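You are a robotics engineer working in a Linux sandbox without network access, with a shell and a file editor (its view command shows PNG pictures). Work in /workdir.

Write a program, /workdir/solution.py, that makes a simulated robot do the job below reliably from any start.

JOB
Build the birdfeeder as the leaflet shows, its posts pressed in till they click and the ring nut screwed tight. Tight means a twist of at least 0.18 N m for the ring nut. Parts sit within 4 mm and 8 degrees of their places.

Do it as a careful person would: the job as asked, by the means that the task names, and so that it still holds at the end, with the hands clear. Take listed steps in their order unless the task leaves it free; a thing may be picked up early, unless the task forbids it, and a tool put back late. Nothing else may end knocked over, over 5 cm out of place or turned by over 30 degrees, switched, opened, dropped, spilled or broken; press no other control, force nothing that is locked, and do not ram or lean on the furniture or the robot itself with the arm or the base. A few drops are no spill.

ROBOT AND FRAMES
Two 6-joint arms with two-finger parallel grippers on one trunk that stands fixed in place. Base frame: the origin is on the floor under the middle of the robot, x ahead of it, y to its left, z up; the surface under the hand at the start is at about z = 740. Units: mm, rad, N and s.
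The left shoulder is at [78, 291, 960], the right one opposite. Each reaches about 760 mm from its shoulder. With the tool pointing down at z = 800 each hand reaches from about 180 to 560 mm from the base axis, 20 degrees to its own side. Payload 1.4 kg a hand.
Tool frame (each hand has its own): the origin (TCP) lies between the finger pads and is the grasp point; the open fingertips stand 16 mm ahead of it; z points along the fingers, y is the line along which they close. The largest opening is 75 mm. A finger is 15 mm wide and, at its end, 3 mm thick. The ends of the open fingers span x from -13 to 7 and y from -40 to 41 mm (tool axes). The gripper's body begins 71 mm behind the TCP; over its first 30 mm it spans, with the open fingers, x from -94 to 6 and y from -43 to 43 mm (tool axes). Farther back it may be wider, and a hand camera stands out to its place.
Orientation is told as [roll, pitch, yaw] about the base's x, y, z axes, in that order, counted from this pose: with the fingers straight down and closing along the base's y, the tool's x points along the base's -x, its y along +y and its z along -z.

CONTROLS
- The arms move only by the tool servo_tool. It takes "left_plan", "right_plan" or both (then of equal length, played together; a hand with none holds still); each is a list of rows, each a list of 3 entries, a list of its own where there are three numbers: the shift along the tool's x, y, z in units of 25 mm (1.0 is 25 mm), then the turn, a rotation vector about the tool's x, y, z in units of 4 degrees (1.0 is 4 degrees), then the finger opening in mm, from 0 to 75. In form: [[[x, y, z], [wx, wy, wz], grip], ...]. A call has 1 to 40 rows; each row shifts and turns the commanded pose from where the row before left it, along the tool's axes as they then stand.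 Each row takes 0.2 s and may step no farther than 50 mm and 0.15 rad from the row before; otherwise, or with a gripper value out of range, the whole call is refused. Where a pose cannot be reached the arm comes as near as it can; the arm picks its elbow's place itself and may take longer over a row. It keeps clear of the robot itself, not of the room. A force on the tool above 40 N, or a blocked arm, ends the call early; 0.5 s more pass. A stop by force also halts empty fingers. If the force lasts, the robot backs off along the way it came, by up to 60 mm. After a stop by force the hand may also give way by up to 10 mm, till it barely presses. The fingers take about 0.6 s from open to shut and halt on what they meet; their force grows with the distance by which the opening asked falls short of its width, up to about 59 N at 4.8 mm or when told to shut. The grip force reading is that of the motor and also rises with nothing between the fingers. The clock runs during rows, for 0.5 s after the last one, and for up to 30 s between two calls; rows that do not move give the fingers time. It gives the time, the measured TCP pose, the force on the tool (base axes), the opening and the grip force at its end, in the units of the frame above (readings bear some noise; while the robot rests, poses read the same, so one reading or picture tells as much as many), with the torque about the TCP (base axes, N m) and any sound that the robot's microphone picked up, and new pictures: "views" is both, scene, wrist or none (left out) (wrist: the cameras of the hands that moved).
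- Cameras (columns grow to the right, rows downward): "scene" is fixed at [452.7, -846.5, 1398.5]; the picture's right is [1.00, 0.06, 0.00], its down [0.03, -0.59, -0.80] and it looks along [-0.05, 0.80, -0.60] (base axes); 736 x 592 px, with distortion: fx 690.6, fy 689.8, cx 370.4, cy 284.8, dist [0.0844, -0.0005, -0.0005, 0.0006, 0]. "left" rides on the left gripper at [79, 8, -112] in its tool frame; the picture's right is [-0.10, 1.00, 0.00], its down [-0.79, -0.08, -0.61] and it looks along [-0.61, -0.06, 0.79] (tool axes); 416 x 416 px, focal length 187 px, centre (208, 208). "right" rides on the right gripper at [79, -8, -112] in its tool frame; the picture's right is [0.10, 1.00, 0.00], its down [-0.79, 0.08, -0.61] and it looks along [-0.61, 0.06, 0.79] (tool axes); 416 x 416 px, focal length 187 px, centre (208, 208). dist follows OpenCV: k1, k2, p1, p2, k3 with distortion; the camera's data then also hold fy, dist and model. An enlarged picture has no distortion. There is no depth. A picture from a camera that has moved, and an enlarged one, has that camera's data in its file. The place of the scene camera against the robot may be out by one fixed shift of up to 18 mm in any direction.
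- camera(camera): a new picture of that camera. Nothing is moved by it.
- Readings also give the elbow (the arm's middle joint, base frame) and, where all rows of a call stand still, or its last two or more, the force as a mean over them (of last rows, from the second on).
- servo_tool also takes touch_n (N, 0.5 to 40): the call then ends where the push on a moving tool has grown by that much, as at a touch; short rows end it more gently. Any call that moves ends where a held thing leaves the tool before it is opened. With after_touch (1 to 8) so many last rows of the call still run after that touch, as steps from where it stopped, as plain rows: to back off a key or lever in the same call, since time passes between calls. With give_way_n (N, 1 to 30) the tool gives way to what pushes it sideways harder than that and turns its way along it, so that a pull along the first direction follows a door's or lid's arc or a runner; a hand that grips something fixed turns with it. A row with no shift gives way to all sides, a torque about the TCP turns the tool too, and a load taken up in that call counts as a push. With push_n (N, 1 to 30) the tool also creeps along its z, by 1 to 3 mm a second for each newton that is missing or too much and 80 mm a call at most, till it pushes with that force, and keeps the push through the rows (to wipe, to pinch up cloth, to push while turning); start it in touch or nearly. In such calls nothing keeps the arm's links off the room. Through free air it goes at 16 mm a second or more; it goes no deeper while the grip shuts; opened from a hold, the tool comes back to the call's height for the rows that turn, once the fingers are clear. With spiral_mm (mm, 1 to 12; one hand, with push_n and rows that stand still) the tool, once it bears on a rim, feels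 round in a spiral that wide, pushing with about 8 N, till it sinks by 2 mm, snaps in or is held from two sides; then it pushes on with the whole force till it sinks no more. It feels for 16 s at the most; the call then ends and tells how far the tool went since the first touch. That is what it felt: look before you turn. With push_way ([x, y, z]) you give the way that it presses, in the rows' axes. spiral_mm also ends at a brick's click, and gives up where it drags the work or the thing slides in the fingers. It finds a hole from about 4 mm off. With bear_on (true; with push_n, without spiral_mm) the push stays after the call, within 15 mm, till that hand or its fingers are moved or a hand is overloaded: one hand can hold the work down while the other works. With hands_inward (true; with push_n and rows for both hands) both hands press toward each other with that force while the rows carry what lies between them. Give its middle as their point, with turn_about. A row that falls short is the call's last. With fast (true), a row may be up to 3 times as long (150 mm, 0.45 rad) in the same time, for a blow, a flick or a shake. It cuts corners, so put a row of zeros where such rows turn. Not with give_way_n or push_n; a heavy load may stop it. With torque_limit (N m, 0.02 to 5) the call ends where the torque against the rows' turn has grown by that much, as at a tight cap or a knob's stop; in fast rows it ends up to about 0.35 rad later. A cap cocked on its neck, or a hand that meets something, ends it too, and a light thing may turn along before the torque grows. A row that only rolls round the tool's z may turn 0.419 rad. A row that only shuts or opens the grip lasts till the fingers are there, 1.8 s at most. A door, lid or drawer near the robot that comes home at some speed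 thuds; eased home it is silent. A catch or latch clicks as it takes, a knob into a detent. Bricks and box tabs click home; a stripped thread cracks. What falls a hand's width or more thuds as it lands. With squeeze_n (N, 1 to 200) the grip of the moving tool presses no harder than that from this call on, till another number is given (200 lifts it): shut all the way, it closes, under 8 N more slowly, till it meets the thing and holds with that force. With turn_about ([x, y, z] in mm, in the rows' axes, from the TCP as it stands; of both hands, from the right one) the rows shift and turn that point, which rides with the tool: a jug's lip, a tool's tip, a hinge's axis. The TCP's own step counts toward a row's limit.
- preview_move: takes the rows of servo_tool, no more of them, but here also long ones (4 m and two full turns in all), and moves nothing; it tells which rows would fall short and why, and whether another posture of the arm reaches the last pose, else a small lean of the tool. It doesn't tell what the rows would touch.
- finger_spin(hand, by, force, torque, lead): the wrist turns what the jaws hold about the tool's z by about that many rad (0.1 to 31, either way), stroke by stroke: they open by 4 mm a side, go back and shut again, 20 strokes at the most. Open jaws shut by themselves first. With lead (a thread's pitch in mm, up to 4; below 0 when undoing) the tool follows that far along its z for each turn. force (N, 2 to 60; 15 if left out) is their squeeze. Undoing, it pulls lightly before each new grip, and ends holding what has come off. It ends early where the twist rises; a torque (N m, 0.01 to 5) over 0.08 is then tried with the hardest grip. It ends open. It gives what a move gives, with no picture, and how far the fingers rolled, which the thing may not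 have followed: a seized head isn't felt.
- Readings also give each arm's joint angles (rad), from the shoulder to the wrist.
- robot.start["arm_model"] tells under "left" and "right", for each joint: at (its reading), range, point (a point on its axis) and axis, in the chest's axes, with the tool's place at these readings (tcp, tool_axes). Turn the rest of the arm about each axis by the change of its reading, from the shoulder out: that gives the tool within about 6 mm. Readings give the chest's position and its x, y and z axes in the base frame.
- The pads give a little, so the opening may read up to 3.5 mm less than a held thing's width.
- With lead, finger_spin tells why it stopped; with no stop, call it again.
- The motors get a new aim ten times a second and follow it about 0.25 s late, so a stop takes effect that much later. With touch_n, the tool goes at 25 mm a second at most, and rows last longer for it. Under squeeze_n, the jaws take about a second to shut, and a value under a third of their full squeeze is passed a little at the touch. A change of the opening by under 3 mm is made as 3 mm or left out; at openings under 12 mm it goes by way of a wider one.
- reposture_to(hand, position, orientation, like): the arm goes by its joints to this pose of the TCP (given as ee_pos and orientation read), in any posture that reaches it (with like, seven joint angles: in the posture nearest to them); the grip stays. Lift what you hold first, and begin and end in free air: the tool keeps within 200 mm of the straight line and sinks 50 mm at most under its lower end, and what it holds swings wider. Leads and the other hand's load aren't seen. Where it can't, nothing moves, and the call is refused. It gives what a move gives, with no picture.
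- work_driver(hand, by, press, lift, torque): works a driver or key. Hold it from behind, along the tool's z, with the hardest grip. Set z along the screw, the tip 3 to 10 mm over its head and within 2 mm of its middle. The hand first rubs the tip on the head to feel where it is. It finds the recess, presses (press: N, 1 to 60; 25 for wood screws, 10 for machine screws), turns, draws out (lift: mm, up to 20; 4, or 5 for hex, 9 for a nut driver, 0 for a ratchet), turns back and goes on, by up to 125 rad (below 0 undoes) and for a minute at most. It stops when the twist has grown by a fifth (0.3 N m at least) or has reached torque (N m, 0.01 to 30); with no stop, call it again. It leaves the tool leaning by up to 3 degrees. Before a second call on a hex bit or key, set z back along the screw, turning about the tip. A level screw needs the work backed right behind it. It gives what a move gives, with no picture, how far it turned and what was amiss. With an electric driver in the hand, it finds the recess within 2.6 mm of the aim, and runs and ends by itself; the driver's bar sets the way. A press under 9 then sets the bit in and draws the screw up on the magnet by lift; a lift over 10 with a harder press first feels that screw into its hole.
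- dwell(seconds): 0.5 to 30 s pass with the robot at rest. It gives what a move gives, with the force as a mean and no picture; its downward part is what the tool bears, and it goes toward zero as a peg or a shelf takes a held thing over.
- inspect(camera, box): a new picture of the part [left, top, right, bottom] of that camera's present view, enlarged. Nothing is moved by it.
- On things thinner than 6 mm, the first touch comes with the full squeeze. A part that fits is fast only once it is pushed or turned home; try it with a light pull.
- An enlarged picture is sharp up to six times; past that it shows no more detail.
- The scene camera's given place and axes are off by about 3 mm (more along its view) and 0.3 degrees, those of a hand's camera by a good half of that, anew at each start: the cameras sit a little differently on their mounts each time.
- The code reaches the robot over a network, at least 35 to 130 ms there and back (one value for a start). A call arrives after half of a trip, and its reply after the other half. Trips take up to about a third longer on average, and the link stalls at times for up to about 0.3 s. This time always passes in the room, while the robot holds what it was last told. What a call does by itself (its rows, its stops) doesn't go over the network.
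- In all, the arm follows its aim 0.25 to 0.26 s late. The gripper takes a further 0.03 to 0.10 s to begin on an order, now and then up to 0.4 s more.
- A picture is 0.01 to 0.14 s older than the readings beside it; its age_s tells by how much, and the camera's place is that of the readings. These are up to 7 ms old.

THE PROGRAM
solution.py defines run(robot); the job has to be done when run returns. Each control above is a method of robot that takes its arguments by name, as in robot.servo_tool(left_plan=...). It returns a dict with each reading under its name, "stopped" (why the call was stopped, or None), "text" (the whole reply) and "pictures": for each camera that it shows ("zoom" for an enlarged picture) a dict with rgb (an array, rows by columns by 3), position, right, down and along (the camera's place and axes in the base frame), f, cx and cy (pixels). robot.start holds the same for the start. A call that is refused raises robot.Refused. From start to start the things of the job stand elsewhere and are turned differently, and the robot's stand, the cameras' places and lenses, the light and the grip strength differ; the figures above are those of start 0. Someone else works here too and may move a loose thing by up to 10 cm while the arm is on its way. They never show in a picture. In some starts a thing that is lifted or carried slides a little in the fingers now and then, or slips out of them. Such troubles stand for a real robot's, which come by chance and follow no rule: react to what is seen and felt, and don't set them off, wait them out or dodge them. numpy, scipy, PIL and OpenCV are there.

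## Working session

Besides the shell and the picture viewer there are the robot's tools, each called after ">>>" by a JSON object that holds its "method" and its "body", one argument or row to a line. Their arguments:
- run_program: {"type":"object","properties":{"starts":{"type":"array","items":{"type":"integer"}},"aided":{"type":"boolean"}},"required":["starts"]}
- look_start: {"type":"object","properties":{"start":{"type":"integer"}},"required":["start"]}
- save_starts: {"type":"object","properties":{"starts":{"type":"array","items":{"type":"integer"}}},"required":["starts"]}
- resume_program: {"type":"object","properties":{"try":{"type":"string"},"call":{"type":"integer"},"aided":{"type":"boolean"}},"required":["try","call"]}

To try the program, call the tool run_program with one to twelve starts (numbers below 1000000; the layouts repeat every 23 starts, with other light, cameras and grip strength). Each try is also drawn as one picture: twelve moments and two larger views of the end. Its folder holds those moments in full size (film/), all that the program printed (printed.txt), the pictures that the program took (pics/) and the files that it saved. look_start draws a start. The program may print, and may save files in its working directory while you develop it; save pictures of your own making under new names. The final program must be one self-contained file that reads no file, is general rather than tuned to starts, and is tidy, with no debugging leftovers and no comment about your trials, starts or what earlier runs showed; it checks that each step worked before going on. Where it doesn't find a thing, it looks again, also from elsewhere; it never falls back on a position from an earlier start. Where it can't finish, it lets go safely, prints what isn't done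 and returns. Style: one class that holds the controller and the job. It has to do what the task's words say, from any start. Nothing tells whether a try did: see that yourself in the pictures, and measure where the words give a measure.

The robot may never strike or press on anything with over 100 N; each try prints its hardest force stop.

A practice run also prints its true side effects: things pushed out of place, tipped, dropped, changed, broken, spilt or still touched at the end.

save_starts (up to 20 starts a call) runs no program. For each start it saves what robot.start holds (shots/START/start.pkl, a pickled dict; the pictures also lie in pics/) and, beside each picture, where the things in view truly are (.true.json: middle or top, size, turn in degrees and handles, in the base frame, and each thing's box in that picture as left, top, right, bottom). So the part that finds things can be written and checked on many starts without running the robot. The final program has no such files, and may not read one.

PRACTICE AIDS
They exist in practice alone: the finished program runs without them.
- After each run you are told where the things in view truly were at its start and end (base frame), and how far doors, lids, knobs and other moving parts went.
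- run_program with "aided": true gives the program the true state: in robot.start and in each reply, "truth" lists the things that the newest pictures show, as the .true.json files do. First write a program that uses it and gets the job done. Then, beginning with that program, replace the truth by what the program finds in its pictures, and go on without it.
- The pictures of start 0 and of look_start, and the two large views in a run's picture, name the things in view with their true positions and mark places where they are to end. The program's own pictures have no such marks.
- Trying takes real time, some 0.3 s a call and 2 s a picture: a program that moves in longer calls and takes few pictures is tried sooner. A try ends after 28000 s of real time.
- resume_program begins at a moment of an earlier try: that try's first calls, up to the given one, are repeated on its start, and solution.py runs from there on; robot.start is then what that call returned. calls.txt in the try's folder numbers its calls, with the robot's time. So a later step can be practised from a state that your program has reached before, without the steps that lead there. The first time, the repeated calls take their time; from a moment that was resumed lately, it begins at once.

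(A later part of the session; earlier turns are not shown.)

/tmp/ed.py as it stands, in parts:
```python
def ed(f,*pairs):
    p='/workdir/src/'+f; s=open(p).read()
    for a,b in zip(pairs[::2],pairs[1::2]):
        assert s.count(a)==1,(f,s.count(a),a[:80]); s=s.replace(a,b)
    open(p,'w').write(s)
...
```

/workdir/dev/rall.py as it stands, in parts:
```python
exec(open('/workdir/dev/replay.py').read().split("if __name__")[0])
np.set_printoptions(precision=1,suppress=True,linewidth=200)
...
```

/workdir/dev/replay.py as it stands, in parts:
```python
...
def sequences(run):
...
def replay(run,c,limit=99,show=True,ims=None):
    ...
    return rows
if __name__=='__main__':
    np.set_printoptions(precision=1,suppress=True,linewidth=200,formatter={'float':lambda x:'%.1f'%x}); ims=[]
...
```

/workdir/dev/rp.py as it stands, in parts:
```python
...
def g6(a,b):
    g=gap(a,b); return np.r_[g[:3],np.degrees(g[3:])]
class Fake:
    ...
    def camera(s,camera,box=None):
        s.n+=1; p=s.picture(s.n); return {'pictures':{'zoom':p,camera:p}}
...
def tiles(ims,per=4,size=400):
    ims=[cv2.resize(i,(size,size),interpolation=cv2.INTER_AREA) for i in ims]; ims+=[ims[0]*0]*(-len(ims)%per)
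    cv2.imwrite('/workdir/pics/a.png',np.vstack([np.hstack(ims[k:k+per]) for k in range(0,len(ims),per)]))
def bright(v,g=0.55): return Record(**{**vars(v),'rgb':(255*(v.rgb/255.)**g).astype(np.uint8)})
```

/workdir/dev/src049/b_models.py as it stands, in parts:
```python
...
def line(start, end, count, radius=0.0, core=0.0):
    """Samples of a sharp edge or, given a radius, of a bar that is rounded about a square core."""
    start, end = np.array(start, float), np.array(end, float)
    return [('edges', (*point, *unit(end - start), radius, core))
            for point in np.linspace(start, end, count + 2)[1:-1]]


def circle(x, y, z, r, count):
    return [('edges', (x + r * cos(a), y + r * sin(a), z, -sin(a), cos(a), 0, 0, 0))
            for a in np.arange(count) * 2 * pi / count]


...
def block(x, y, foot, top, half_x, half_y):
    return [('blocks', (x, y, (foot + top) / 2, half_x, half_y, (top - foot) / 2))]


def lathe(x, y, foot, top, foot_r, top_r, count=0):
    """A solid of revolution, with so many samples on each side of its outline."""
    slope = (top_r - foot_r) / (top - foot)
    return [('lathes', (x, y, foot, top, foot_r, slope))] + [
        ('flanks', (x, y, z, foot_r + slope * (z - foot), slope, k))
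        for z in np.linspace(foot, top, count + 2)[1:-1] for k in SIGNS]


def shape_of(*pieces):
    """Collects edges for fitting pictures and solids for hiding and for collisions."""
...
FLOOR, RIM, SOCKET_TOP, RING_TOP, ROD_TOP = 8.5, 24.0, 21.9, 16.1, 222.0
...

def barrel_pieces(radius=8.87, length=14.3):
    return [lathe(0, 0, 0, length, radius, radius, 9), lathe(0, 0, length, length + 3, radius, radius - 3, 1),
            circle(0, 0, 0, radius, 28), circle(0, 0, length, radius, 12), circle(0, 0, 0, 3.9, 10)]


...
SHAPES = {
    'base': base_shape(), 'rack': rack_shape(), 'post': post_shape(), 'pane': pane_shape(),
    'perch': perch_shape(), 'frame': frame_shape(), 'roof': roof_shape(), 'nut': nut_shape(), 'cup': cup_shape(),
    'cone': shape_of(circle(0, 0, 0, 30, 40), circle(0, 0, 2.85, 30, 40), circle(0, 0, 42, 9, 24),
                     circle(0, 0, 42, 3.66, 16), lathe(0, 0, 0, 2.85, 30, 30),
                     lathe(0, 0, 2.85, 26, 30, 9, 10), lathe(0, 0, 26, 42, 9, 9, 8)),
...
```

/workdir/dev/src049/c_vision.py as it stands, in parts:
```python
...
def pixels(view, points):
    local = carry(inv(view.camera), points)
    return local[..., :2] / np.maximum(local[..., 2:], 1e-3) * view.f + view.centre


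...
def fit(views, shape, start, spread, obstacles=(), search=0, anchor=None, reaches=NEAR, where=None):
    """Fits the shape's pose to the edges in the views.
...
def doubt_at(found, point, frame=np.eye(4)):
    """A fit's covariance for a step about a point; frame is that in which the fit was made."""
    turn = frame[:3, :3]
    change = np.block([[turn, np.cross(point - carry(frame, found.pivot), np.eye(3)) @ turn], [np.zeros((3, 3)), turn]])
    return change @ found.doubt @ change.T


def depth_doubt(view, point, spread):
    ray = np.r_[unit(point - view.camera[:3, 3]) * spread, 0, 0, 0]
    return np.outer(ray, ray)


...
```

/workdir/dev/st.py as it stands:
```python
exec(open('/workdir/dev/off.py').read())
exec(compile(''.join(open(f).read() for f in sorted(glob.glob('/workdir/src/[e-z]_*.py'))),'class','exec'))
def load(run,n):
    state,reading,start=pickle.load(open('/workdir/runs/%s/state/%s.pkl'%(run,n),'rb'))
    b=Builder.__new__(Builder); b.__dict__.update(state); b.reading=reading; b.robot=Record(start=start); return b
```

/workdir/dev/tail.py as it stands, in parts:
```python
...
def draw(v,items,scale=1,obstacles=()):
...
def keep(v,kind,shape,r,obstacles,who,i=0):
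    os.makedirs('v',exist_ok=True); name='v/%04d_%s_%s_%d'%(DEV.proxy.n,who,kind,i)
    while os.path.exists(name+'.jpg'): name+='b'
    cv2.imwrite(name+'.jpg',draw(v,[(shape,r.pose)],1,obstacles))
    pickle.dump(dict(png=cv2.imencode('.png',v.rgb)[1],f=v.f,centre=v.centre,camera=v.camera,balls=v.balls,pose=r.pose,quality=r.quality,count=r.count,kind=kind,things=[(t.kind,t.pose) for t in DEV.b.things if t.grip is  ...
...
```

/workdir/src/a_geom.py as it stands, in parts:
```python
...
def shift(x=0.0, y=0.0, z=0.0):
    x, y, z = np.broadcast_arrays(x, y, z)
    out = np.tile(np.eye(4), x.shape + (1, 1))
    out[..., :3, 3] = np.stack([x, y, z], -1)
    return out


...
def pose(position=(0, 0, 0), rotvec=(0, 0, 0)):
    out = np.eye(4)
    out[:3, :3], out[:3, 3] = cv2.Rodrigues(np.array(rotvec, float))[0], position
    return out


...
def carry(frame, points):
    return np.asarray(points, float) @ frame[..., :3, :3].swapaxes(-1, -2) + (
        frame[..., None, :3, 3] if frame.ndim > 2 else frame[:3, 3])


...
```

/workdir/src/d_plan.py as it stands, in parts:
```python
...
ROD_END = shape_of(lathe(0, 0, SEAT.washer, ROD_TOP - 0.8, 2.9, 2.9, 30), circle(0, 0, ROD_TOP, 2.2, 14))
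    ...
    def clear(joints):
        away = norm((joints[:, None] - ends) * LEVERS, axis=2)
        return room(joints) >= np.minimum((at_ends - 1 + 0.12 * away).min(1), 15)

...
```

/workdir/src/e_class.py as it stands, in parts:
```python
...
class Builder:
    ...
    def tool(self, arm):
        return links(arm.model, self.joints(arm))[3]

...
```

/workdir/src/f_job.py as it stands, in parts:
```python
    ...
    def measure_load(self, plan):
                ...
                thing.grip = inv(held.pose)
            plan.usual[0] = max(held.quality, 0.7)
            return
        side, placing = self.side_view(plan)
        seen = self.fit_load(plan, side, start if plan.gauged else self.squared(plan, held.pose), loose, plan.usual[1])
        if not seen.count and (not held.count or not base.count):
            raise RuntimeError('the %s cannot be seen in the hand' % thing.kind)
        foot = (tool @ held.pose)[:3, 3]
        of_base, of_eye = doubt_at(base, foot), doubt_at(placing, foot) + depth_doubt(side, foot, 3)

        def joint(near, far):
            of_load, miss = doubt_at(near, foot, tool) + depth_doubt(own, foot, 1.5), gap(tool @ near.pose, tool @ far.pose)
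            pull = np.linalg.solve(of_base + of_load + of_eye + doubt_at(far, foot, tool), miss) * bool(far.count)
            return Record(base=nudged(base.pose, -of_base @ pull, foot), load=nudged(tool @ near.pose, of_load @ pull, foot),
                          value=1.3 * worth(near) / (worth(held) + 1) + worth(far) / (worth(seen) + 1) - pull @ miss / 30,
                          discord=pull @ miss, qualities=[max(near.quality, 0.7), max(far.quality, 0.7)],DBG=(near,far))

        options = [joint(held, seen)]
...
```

View /workdir/pics/a.png

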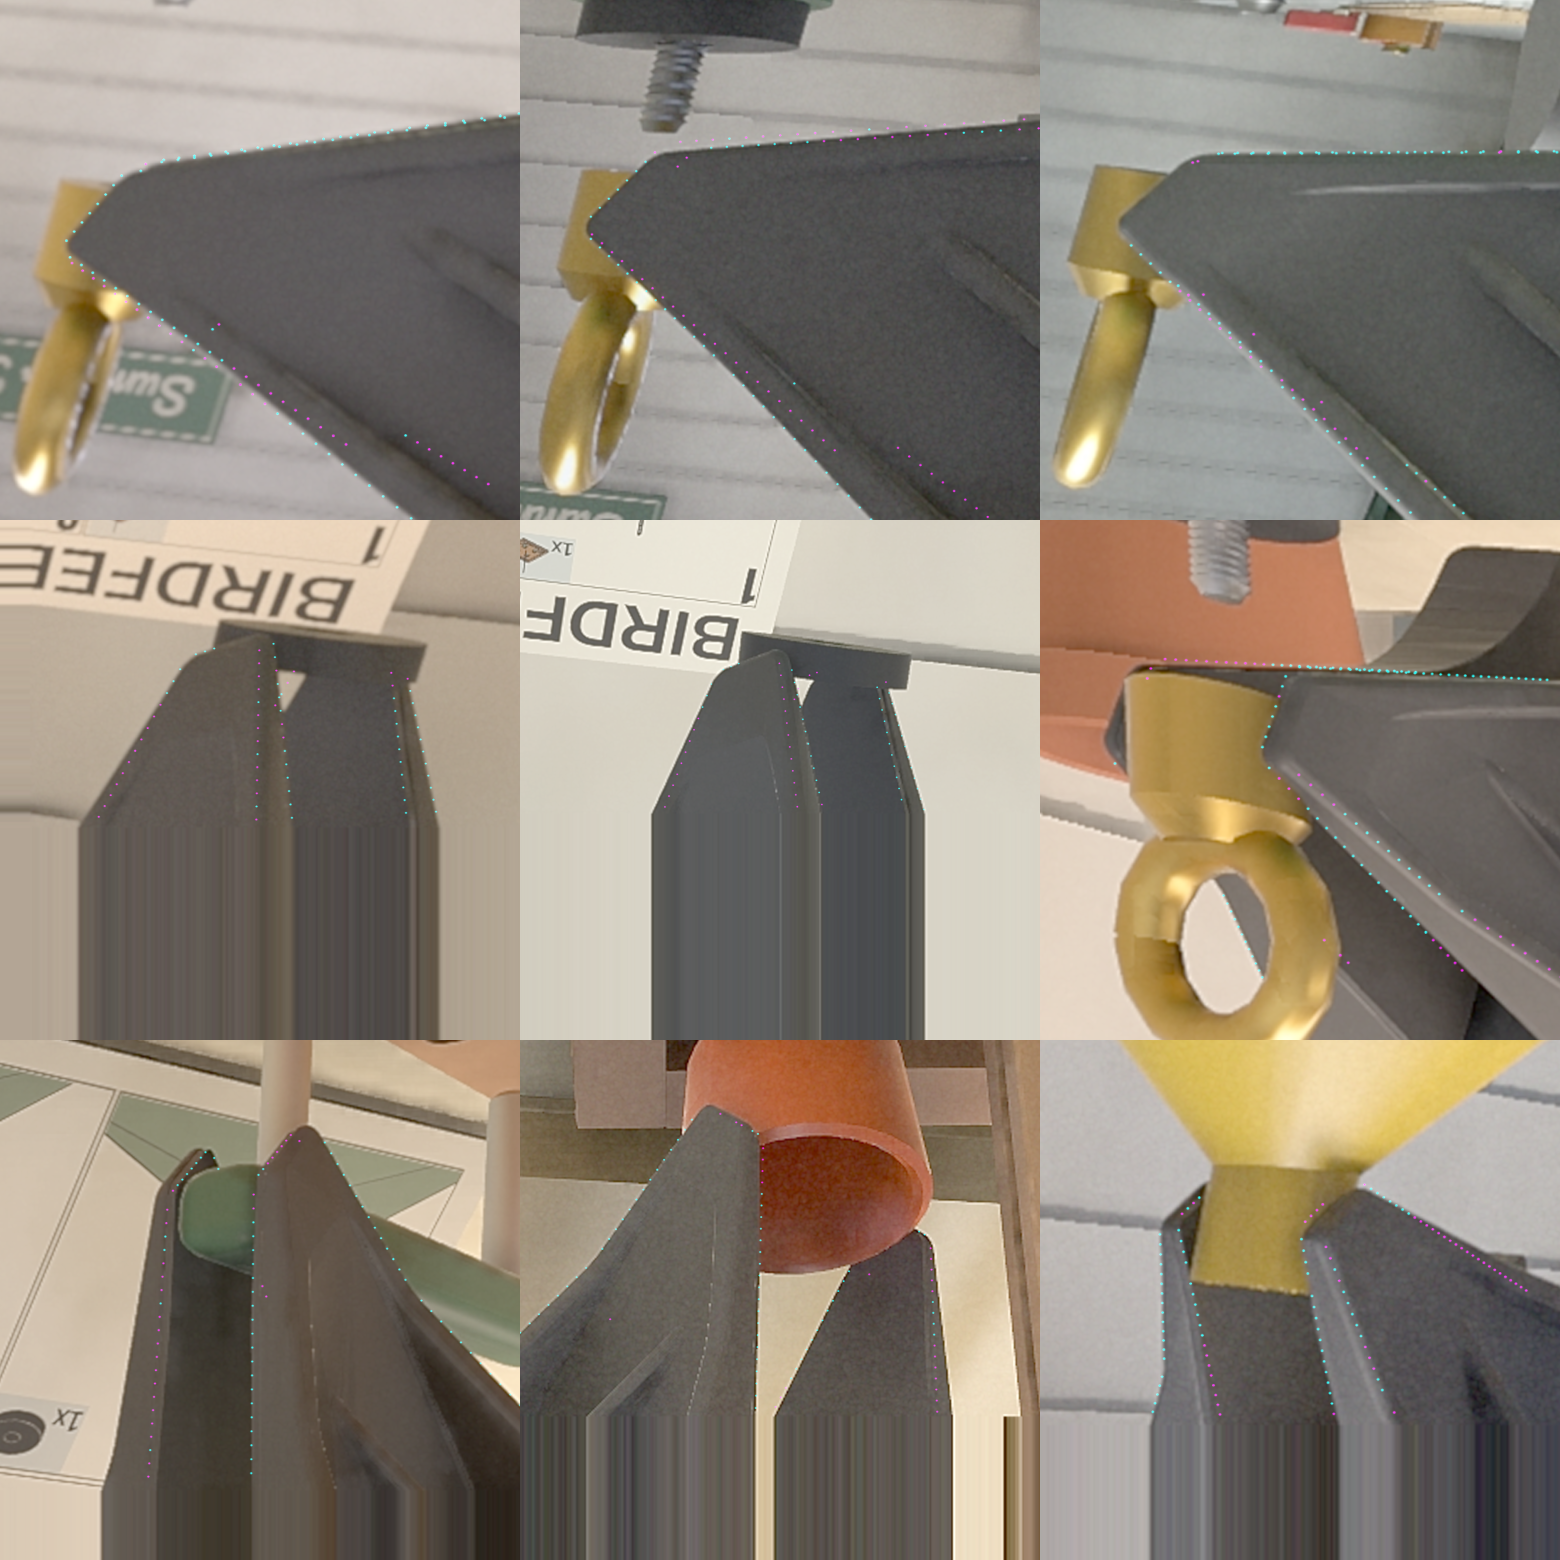

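```bash
cd /workdir && cat > /tmp/w5.py <<'E'
exec(open('/workdir/dev/replay.py').read().split("if __name__")[0])
np.set_printoptions(precision=1,suppress=True,linewidth=200,formatter={'float':lambda x:'%.1f'%x})
ims=[]
for a in sys.argv[1:]:
    s,kind,lim=a.split(':'); run='049_start'+s; c=[c for c in sequences(run) if c['kind']==kind][0]
    _r=at; keep=[]
    def at(*a): keep.append(_r(*a)); return keep[-1]
    replay(run,c,int(lim)); at=_r; b=keep[0]
    o,best,base,placing,own,side=b.DBG; p=b.task; arm=p.arm; T=b.tool(arm); A=shift(*p.grip[:3,3]); G=lambda f:g6(inv(p.grip)@A,f.pose@A)
    for k,x in enumerate(o):
        n,f=x.DBG
        if k in(0,1,2,3) or x is best: print('   ',k,'own %.2f/%d'%(n.quality,n.count),G(n),'side %.2f/%d'%(f.quality,f.count),G(f),'chi %.0f v %.2f'%(x.discord,x.value))
    for v,f in ((own,o[0].DBG[0]),(side,o[0].DBG[1]),(side,best.DBG[1])):
        im=draw(bright(v,.7),[(SHAPES[kind],T@f.pose)],4); c0=pixels(v,carry(T@f.pose,[(0,0,18)]))[0]*4
        h=int(30*v.f/norm((T@f.pose-v.camera)[:3,3])*4); ims.append(cv2.getRectSubPix(cv2.dilate(im,np.ones((3,3),np.uint8)),(2*h,2*h),tuple(map(float,c0))))
tiles(ims,3,480)
E
python3 /tmp/w5.py 1:nut:2 3:nut:2 7:nut:2
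```

```text
_start1 nut 791 new [0.5 -3.7 23.4] old [-0.0 -3.2 23.4] G [1.0 1.1 -0.9 4.0 -0.2 -0.6] q 0.63/32 0.62/50|0.89/48 0.70/60 chi 7>7 #0 
_start1 nut 794 new [1.6 0.8 16.7] old [-0.8 1.3 16.0] G [2.1 1.1 -3.0 3.6 0.8 -0.1] q 0.95/42 0.62/49|0.78/42 0.52/45 chi 45>12 #7 
    0 own 0.62/49 [1.5 1.0 -1.8 3.5 0.3 -0.3] side 0.70/62 [2.5 4.8 0.1 5.2 -0.7 -0.8] chi 45 v 0.75
    1 own 0.62/49 [1.4 1.0 -1.8 3.5 0.3 -0.2] side 0.70/62 [2.5 4.8 0.1 5.2 -0.7 -0.8] chi 45 v 0.75
    2 own 0.00/0 [2.6 1.0 0.2 4.7 -0.8 -2.1] side 0.70/62 [2.5 4.8 0.1 5.2 -0.7 -0.8] chi 7 v 0.73
    3 own 0.59/48 [2.1 0.9 -2.8 2.8 0.8 -0.3] side 0.70/62 [2.5 4.8 0.1 5.2 -0.7 -0.8] chi 48 v 0.56
    7 own 0.62/49 [1.5 1.0 -1.8 3.5 0.3 -0.3] side 0.52/45 [0.5 0.6 -3.0 4.0 0.5 0.8] chi 12 v 1.38
_start3 nut 1027 new [0.5 3.3 27.5] old [0.7 3.9 22.2] G [-0.0 -0.3 -0.3 1.0 -0.5 -0.8] q 0.82/46 0.65/53|0.77/93 0.63/40 chi 19>10 #8 
_start3 nut 1030 new [0.6 -0.8 22.5] old [1.2 -0.2 14.6] G [1.6 -0.4 -3.0 0.3 1.0 -0.5] q 0.92/44 0.70/58|0.76/90 0.54/30 chi 30>2 #7 
    0 own 0.70/58 [1.5 -0.5 -2.8 0.0 1.0 -0.4] side 0.69/38 [0.1 -0.9 -2.9 -0.3 -1.6 0.2] chi 30 v 1.24
    1 own 0.00/0 [-0.0 0.3 -0.3 1.2 -0.5 -0.5] side 0.69/38 [0.1 -0.9 -2.9 -0.3 -1.6 0.2] chi 2 v 0.89
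    2 own 0.00/0 [0.1 -0.1 -2.9 -0.3 -1.6 0.1] side 0.69/38 [0.1 -0.9 -2.9 -0.3 -1.6 0.2] chi 0 v 0.96
    3 own 0.00/0 [1.5 0.0 -3.2 0.1 -0.5 -0.0] side 0.69/38 [0.1 -0.9 -2.9 -0.3 -1.6 0.2] chi 1 v 0.94
    7 own 0.70/58 [1.5 -0.5 -2.8 0.0 1.0 -0.4] side 0.54/30 [1.4 -1.8 -2.9 1.0 0.8 -1.0] chi 2 v 1.80
_start7 nut 879 new [-4.7 2.4 25.3] old [-5.4 3.2 19.3] G [-0.1 0.1 0.7 -1.6 1.1 0.6] q 0.88/49 0.67/54|0.79/41 0.71/59 chi 23>7 #7 
_start7 nut 882 new [-0.9 0.4 26.8] old [-0.3 0.7 20.8] G [1.2 -0.1 -1.5 -2.9 1.0 1.2] q 0.82/36 0.65/52|0.77/93 0.54/33 chi 44>8 #5 
    0 own 0.65/52 [0.4 -0.2 -0.1 -2.5 1.2 1.0] side 0.68/50 [-0.5 -1.9 -1.1 -0.1 -0.8 0.4] chi 44 v 0.76
    1 own 0.65/52 [0.4 -0.2 -0.1 -2.4 1.2 1.0] side 0.68/50 [-0.5 -1.9 -1.1 -0.1 -0.8 0.4] chi 44 v 0.77
    2 own 0.00/0 [-0.5 -0.1 -1.1 -0.3 -0.8 0.2] side 0.68/50 [-0.5 -1.9 -1.1 -0.1 -0.8 0.4] chi 0 v 0.97
    3 own 0.65/51 [0.9 -0.1 -1.0 -3.0 1.6 0.9] side 0.68/50 [-0.5 -1.9 -1.1 -0.1 -0.8 0.4] chi 50 v 0.52
    5 own 0.65/52 [0.4 -0.2 -0.1 -2.5 1.2 1.0] side 0.54/33 [2.4 -1.2 -3.3 -3.6 0.5 1.5] chi 8 v 1.52
```

View /workdir/pics/a.png

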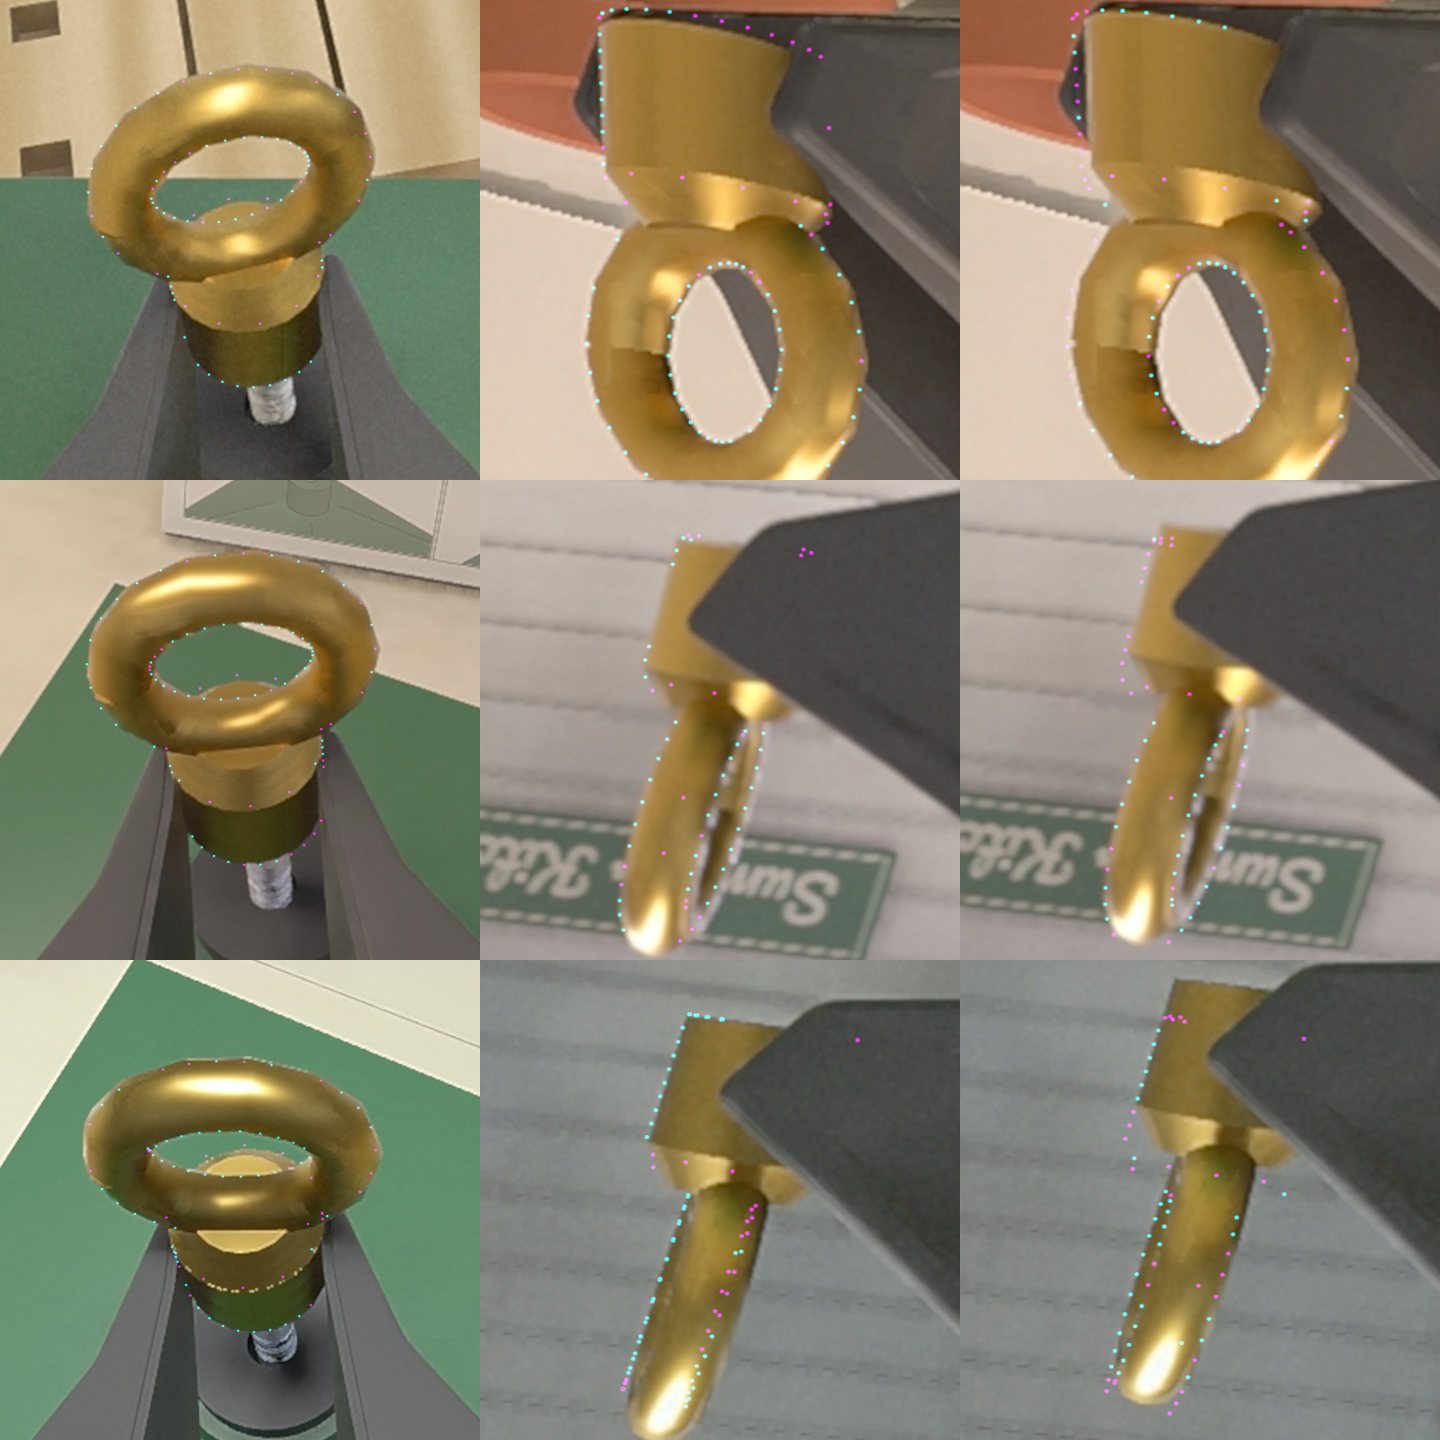

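```bash
cd /workdir && grep -n "EYE" src/*.py | cut -c1-170; cat > /tmp/w6.py <<'E'
exec(open('/workdir/dev/replay.py').read().split("if __name__")[0])
data=[]
for s in (0,1,2,3,4,7,8,9,10,11):
    run='049_start%d'%s
    try: c=[c for c in sequences(run) if c['kind']=='nut'][0]
    except IndexError: continue
    _r=at; keep=[]
    def at(*a): keep.append(_r(*a)); return keep[-1]
    for lim in (1,3):
        replay(run,c,lim,show=False); b=keep[-1]
        if not b.DBG: continue
        o,best,base,placing,own,side=b.DBG; T=b.tool(b.task.arm)
        for v,f,tag in ((own,o[0].DBG[0],'own'),(side,o[0].DBG[1],'side')):
            if f.count: data.append((tag,s,v,T@f.pose))
    at=_r
pickle.dump(data,open('/tmp/nutviews.pkl','wb')); print(len(data))
E
timeout 570 python3 /tmp/w6.py
```

```text
src/b_models.py:101:POST_SHOULDER, POST_TOP, PANE_TOP, EYE = 125.7, 136.0, 108.0, 28.35
src/b_models.py:178:def nut_shape(eye=EYE, ring=11.63, wire=3.2):
src/d_plan.py:50:    'nut': kind_of([pinch((0, 0, 7), ROUND, 17.7, 6.5, upward=(0.5, 2)), pinch((0, 0, EYE + 3), ACROSS, 6.2, 9),
src/d_plan.py:52:                   + [pinch((0, 0, EYE), HALVES, 28.8, 6, 6 + 8 * abs(slope), slope=slope, rough=True)
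src/d_plan.py:165:    tools = yaws(360, 5)[::-1, None] @ shift(z=EYE) @ pad_poses(8, 8)
40
```

```bash
cd /workdir && cat > /tmp/w7.py <<'E'
exec(open('/workdir/dev/rp.py').read())
data=pickle.load(open('/tmp/nutviews.pkl','rb'))
def make(radius=8.87,length=12.2,ch=4.2,top=6.3,eye=28.35,ring=11.63,wire=3.2,n=0,phase=0):
    pieces=[lathe(0,0,0,length,radius,radius,8),lathe(0,0,length,length+ch,radius,top,2),circle(0,0,0,radius,28),circle(0,0,length,radius,12),circle(0,0,0,3.9,10)]
    if n:
        A=np.arange(n+1)*2*pi/n+phase*pi/n+pi/2
        for a,b_ in zip(A,A[1:]): pieces+=[line((ring*cos(a),0,eye+ring*sin(a)),(ring*cos(b_),0,eye+ring*sin(b_)),2,wire)]
    else:
        for a in np.arange(32)*pi/16: pieces+=[[('edges',(ring*cos(a),0,eye+ring*sin(a),-sin(a),0,cos(a),wire,0))]]
    for a in np.arange(12)*pi/6:
        z=eye+ring*sin(a); pieces+=[block(ring*cos(a),0,z-2,z+2,2,wire-0.5)]
    return shape_of(*pieces)
def score(**k):
    sh=make(**k); q={'own':[],'side':[]}
    for tag,s,v,T in data:
        f=fit([v],sh,T,(3,3,3,2,2,2),(),0,None,(4,3,2,1.5)); q[tag].append(f.quality)
    return np.mean(q['own']),np.mean(q['side'])
if __name__=='__main__':
  P=dict(radius=8.87,length=12.2,ch=4.2,top=6.3,eye=28.35,ring=11.63,wire=3.2)
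  print('old',np.round(score(length=14.3,ch=3,top=5.87),3))
  for rnd in range(2):
    for name,st in (('length',.3),('eye',.3),('ring',.12),('wire',.1),('radius',.12),('top',.3)):
        r=[(sum(sc:=score(**{**P,name:P[name]+st*d})),P[name]+st*d,sc) for d in (-2,-1,0,1,2)]
        P[name]=max(r)[1]; print(name,[(round(x[1],2),round(x[0],3)) for x in r],np.round(max(r)[2],3),flush=True)
  for n in (12,14,16,18,20):
    for ph in (0,1): print(n,ph,np.round(score(**{**P,'ring':P['ring']*2/(1+cos(pi/n))},n=n,phase=ph),3))
E
timeout 570 python3 /tmp/w7.py
```

```text
old [0.71 0.78]
length [(11.6, np.float64(1.484)), (11.9, np.float64(1.502)), (12.2, np.float64(1.525)), (12.5, np.float64(1.567)), (12.8, np.float64(1.598))] [0.78 0.82]
eye [(27.75, np.float64(1.604)), (28.05, np.float64(1.607)), (28.35, np.float64(1.598)), (28.65, np.float64(1.558)), (28.95, np.float64(1.497))] [0.78 0.83]
ring [(11.39, np.float64(1.532)), (11.51, np.float64(1.574)), (11.63, np.float64(1.607)), (11.75, np.float64(1.611)), (11.87, np.float64(1.588))] [0.78 0.83]
wire [(3.0, np.float64(1.398)), (3.1, np.float64(1.481)), (3.2, np.float64(1.611)), (3.3, np.float64(1.682)), (3.4, np.float64(1.651))] [0.84 0.84]
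radius [(8.63, np.float64(1.611)), (8.75, np.float64(1.659)), (8.87, np.float64(1.682)), (8.99, np.float64(1.665)), (9.11, np.float64(1.62))] [0.84 0.84]
top [(5.7, np.float64(1.68)), (6.0, np.float64(1.688)), (6.3, np.float64(1.682)), (6.6, np.float64(1.681)), (6.9, np.float64(1.683))] [0.84 0.84]
length [(12.2, np.float64(1.61)), (12.5, np.float64(1.643)), (12.8, np.float64(1.688)), (13.1, np.float64(1.678)), (13.4, np.float64(1.63))] [0.84 0.84]
eye [(27.45, np.float64(1.616)), (27.75, np.float64(1.678)), (28.05, np.float64(1.688)), (28.35, np.float64(1.671)), (28.65, np.float64(1.641))] [0.84 0.84]
ring [(11.51, np.float64(1.643)), (11.63, np.float64(1.684)), (11.75, np.float64(1.688)), (11.87, np.float64(1.643)), (11.99, np.float64(1.569))] [0.84 0.84]
wire [(3.1, np.float64(1.491)), (3.2, np.float64(1.617)), (3.3, np.float64(1.688)), (3.4, np.float64(1.644)), (3.5, np.float64(1.565))] [0.84 0.84]
radius [(8.63, np.float64(1.61)), (8.75, np.float64(1.659)), (8.87, np.float64(1.688)), (8.99, np.float64(1.671)), (9.11, np.float64(1.623))] [0.84 0.84]
top [(5.4, np.float64(1.678)), (5.7, np.float64(1.68)), (6.0, np.float64(1.688)), (6.3, np.float64(1.682)), (6.6, np.float64(1.681))] [0.84 0.84]
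12 0 [0.84 0.85]
12 1 [0.81 0.81]
14 0 [0.82 0.83]
14 1 [0.86 0.84]
16 0 [0.83 0.84]
16 1 [0.85 0.84]
18 0 [0.86 0.83]
18 1 [0.83 0.85]
20 0 [0.84 0.85]
20 1 [0.84 0.85]
```

```bash
cd /workdir && cat > /tmp/e3.py <<'E'
exec(open('/workdir/dev/ed.py').read())
ed('b_models.py',"108.0, 28.35","108.0, 28.0",
"def barrel_pieces(radius=8.87, length=14.3):\n    return [lathe(0, 0, 0, length, radius, radius, 9), lathe(0, 0, length, length + 3, radius, radius - 3, 1),",
"def barrel_pieces(radius=8.87, length=12.9):\n    return [lathe(0, 0, 0, length, radius, radius, 8), lathe(0, 0, length, length + 4, radius, 6, 2),",
"ring=11.63, wire=3.2)","ring=11.7, wire=3.3)")
ed('f_job.py',
"""        of_base, of_eye = doubt_at(base, foot), doubt_at(placing, foot) + depth_doubt(side, foot, 3)
""","""        bias = np.diag(np.r_[[0.3] * 3, radians([play] * 3)] ** 2)
        of_base, of_eye = doubt_at(base, foot), doubt_at(placing, foot) + depth_doubt(side, foot, 3) + bias
""",
"- pull @ miss / 30,","- min(pull @ miss / 30, 0.8),")
E
python3 /tmp/e3.py && grep -n "bias" src/f_job.py && (timeout 560 python3 dev/replay.py 049 1:nut::5 7:nut 11:nut 3:nut 2>&1 | cut -c1-200 | tail -40)
```

```text
118:        bias = np.diag(np.r_[[0.3] * 3, radians([play] * 3)] ** 2)
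119:        of_base, of_eye = doubt_at(base, foot), doubt_at(placing, foot) + depth_doubt(side, foot, 3) + bias
_start1 nut 791 new [0.2 -3.7 23.4] old [-0.0 -3.2 23.4] G [1.8 1.2 -2.2 4.2 0.9 -0.3] q 0.61/31 0.82/66|0.89/48 0.92/79 chi 3>3 #0 
_start1 nut 794 new [1.7 0.6 17.0] old [-0.8 1.3 16.0] G [2.6 1.4 -3.4 4.3 0.3 -1.0] q 0.91/39 0.85/69|0.78/42 0.88/75 chi 11>10 #2 
_start1 nut 797 new [-0.5 -0.8 8.4] old [-2.1 -0.4 8.1] G [2.4 1.2 -3.1 3.9 0.5 0.0] q 0.60/37 0.89/73|0.80/43 0.89/76 chi 3>3 #0 
_start1 nut 800 new [-2.2 -1.0 6.0] old [-0.5 -0.2 4.9] G [2.4 1.1 -3.1 3.3 0.2 -0.3] q 0.66/37 0.79/65|0.63/29 0.84/73 chi 9>9 #0 try [0.7 -1.3 2.4]
_start1 nut 804 new [-1.3 -1.0 8.8] old [0.1 -1.2 7.8] G [1.7 0.9 -1.9 3.1 0.3 -0.2] q 0.67/42 0.77/62|0.74/43 0.86/75 chi 8>8 #0 
_start1 nut 873 new [-5.5 2.9 22.0] old [-5.4 3.4 21.8] G [-1.7 0.2 0.9 0.2 0.1 -0.1] q 0.80/70 0.81/59|0.80/45 0.96/85 chi 2>2 #0 
_start1 nut 876 new [-0.5 -1.4 11.4] old [-0.9 -0.8 11.2] G [-1.6 0.2 0.6 0.2 -0.1 -0.1] q 0.86/49 0.71/52|0.78/39 0.91/82 chi 2>2 #0 
_start1 nut 879 new [0.7 -0.4 7.8] old [0.2 0.2 7.6] G [-1.7 0.3 0.9 0.2 0.0 -0.4] q 0.88/49 0.78/58|0.78/38 0.91/83 chi 2>2 #0 try [2.5 -1.2 3.2]
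_start1 nut 883 new [1.6 -0.4 12.5] old [1.0 0.0 12.4] G [-1.5 0.3 0.6 0.1 -0.0 -0.2] q 0.90/60 0.78/58|0.71/37 0.93/84 chi 1>1 #0 
_start1 nut 886 new [1.6 -0.2 9.2] old [1.0 0.2 9.0] G [-1.3 0.2 0.4 0.6 0.3 -0.0] q 0.92/57 0.71/51|0.81/42 0.93/84 chi 1>1 #0 try [3.6 -0.8 3.9]
_start7 nut 879 new [-4.6 2.4 25.4] old [-5.4 3.2 19.3] G [0.1 0.0 0.4 -2.3 0.8 0.8] q 0.88/49 0.80/63|0.79/41 0.76/55 chi 3>3 #0 
_start7 nut 882 new [-1.7 1.1 23.3] old [-0.3 0.7 20.8] G [1.5 -0.4 -1.9 -3.8 1.2 2.3] q 0.82/36 0.82/65|0.77/93 0.82/51 chi 23>22 #3 
_start7 nut 885 new [1.4 -1.2 9.8] old [1.8 -0.8 8.4] G [0.5 -0.7 -0.3 -3.4 1.3 2.7] q 0.94/58 0.71/54|0.72/36 0.92/59 chi 2>2 #0 
_start7 nut 888 new [0.4 -1.6 6.6] old [0.6 -1.3 5.7] G [0.3 -0.6 0.1 -3.9 0.8 2.1] q 0.89/56 0.75/57|0.71/29 0.92/59 chi 1>1 #0 
_start7 nut 891 new [1.3 -1.2 8.1] old [1.6 -0.7 6.8] G [0.4 -0.7 -0.2 -3.4 0.9 2.5] q 0.92/56 0.69/52|0.69/31 0.92/59 chi 2>2 #0 
_start7 nut 894 new [-0.0 -0.2 6.4] old [0.0 -0.1 5.7] G [0.1 -0.6 0.3 -4.1 0.8 2.1] q 0.89/56 0.78/60|0.67/26 0.87/58 chi 1>1 #0 try [1.9 -0.7 0.9] IN
start11 nut 821 new [2.9 -0.6 23.3] old [3.0 -0.5 23.1] G [0.4 -0.4 -0.4 0.8 0.4 -1.3] q 0.89/74 0.78/59|0.63/33 0.83/50 chi 4>4 #0 
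start11 nut 824 new [0.2 -0.8 10.5] old [0.1 -0.8 10.2] G [0.4 -0.2 -0.4 1.3 0.5 -1.5] q 0.96/64 0.71/53|0.79/94 0.88/56 chi 3>3 #0 
start11 nut 827 new [-0.2 0.7 7.6] old [-0.2 0.9 7.4] G [0.2 -0.0 0.1 1.3 0.5 -1.9] q 0.92/61 0.74/55|0.80/94 0.88/56 chi 4>4 #0 
start11 nut 830 new [-1.1 -0.1 11.7] old [-1.3 0.1 11.8] G [0.4 -0.0 -0.4 1.5 0.6 -1.8] q 0.91/67 0.69/51|0.78/94 0.86/54 chi 2>2 #0 
start11 nut 833 new [0.5 0.5 8.7] old [0.4 0.8 8.7] G [0.4 0.0 -0.5 1.5 0.4 -2.0] q 0.92/59 0.71/51|0.79/96 0.90/56 chi 2>2 #0 try [-2.4 -0.0 0.3] IN
_start3 nut 1027 new [0.8 3.4 28.7] old [0.7 3.9 22.2] G [0.9 -0.7 -1.5 -0.9 0.3 0.2] q 0.82/46 0.84/67|0.77/93 0.75/45 chi 3>3 #0 
_start3 nut 1030 new [1.5 -0.4 21.1] old [1.2 -0.2 14.6] G [1.5 -0.6 -2.4 0.2 0.6 -0.0] q 0.96/45 0.84/68|0.76/90 0.72/44 chi 3>3 #0 
_start3 nut 1033 new [-0.7 -1.7 17.7] old [0.3 -0.6 7.7] G [2.0 -0.7 -3.2 -0.3 0.9 0.6] q 0.85/34 0.77/62|0.75/89 0.54/30 chi 25>2 #6 try [0.7 -1.4 -1.4] IN
```

```bash
cd /workdir && cat > /tmp/w8.py <<'E'
exec(open('/workdir/dev/replay.py').read().split("if __name__")[0])
np.set_printoptions(precision=1,suppress=True,linewidth=200,formatter={'float':lambda x:'%.1f'%x})
ims=[]; _f=fit; got=[]
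def fit(views,shape,start,spread,obstacles=(),*a,**k):
    r=_f(views,shape,start,spread,obstacles,*a,**k)
    if shape is ROD_END: got.append((views[0],r,k['where'],obstacles))
    return r
for a in sys.argv[1:]:
    s,kind,lim,*first=a.split(':'); run='049_start'+s; c=[c for c in sequences(run) if c['kind']==kind][0]
    got.clear(); replay(run,c,int(lim),show=False)
    for v,r,w,obs in got[-2:]:
        tip=lambda T:carry(T,(0,0,ROD_TOP)); print(a,'%.2f/%d'%(r.quality,r.count),tip(r.pose)-tip(w))
        im=draw(bright(v,.7),[(ROD_END,r.pose)],6,obs); c0=pixels(v,tip(r.pose)[None]-(0,0,5))[0]*6
        h=int(16*v.f/norm(tip(r.pose)-v.camera[:3,3])*6); ims.append(cv2.getRectSubPix(cv2.dilate(im,np.ones((3,3),np.uint8)),(2*h,2*h),tuple(map(float,c0))))
tiles(ims,4,380)
E
timeout 500 python3 /tmp/w8.py 3:nut:3 7:nut:2 11:nut:3 1:nut:4 1:nut:5 0:nut:2
```

```text
3:nut:3 0.85/34 [-3.2 -1.2 0.6]
3:nut:3 0.58/30 [-0.0 0.2 0.5]
7:nut:2 0.82/36 [-1.5 -2.1 -0.3]
7:nut:2 0.60/31 [0.1 -0.1 0.9]
11:nut:3 0.00/0 [-0.2 -0.3 1.2]
11:nut:3 0.50/18 [0.0 0.1 -0.0]
1:nut:4 0.00/0 [-0.1 2.9 1.5]
1:nut:4 0.63/29 [-1.0 -0.1 -1.2]
1:nut:5 0.00/0 [-0.5 0.7 1.0]
1:nut:5 0.74/43 [-1.0 -0.1 -0.6]
0:nut:2 0.00/0 [0.3 -0.1 0.3]
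0:nut:2 0.79/41 [0.1 0.1 -0.1]
```

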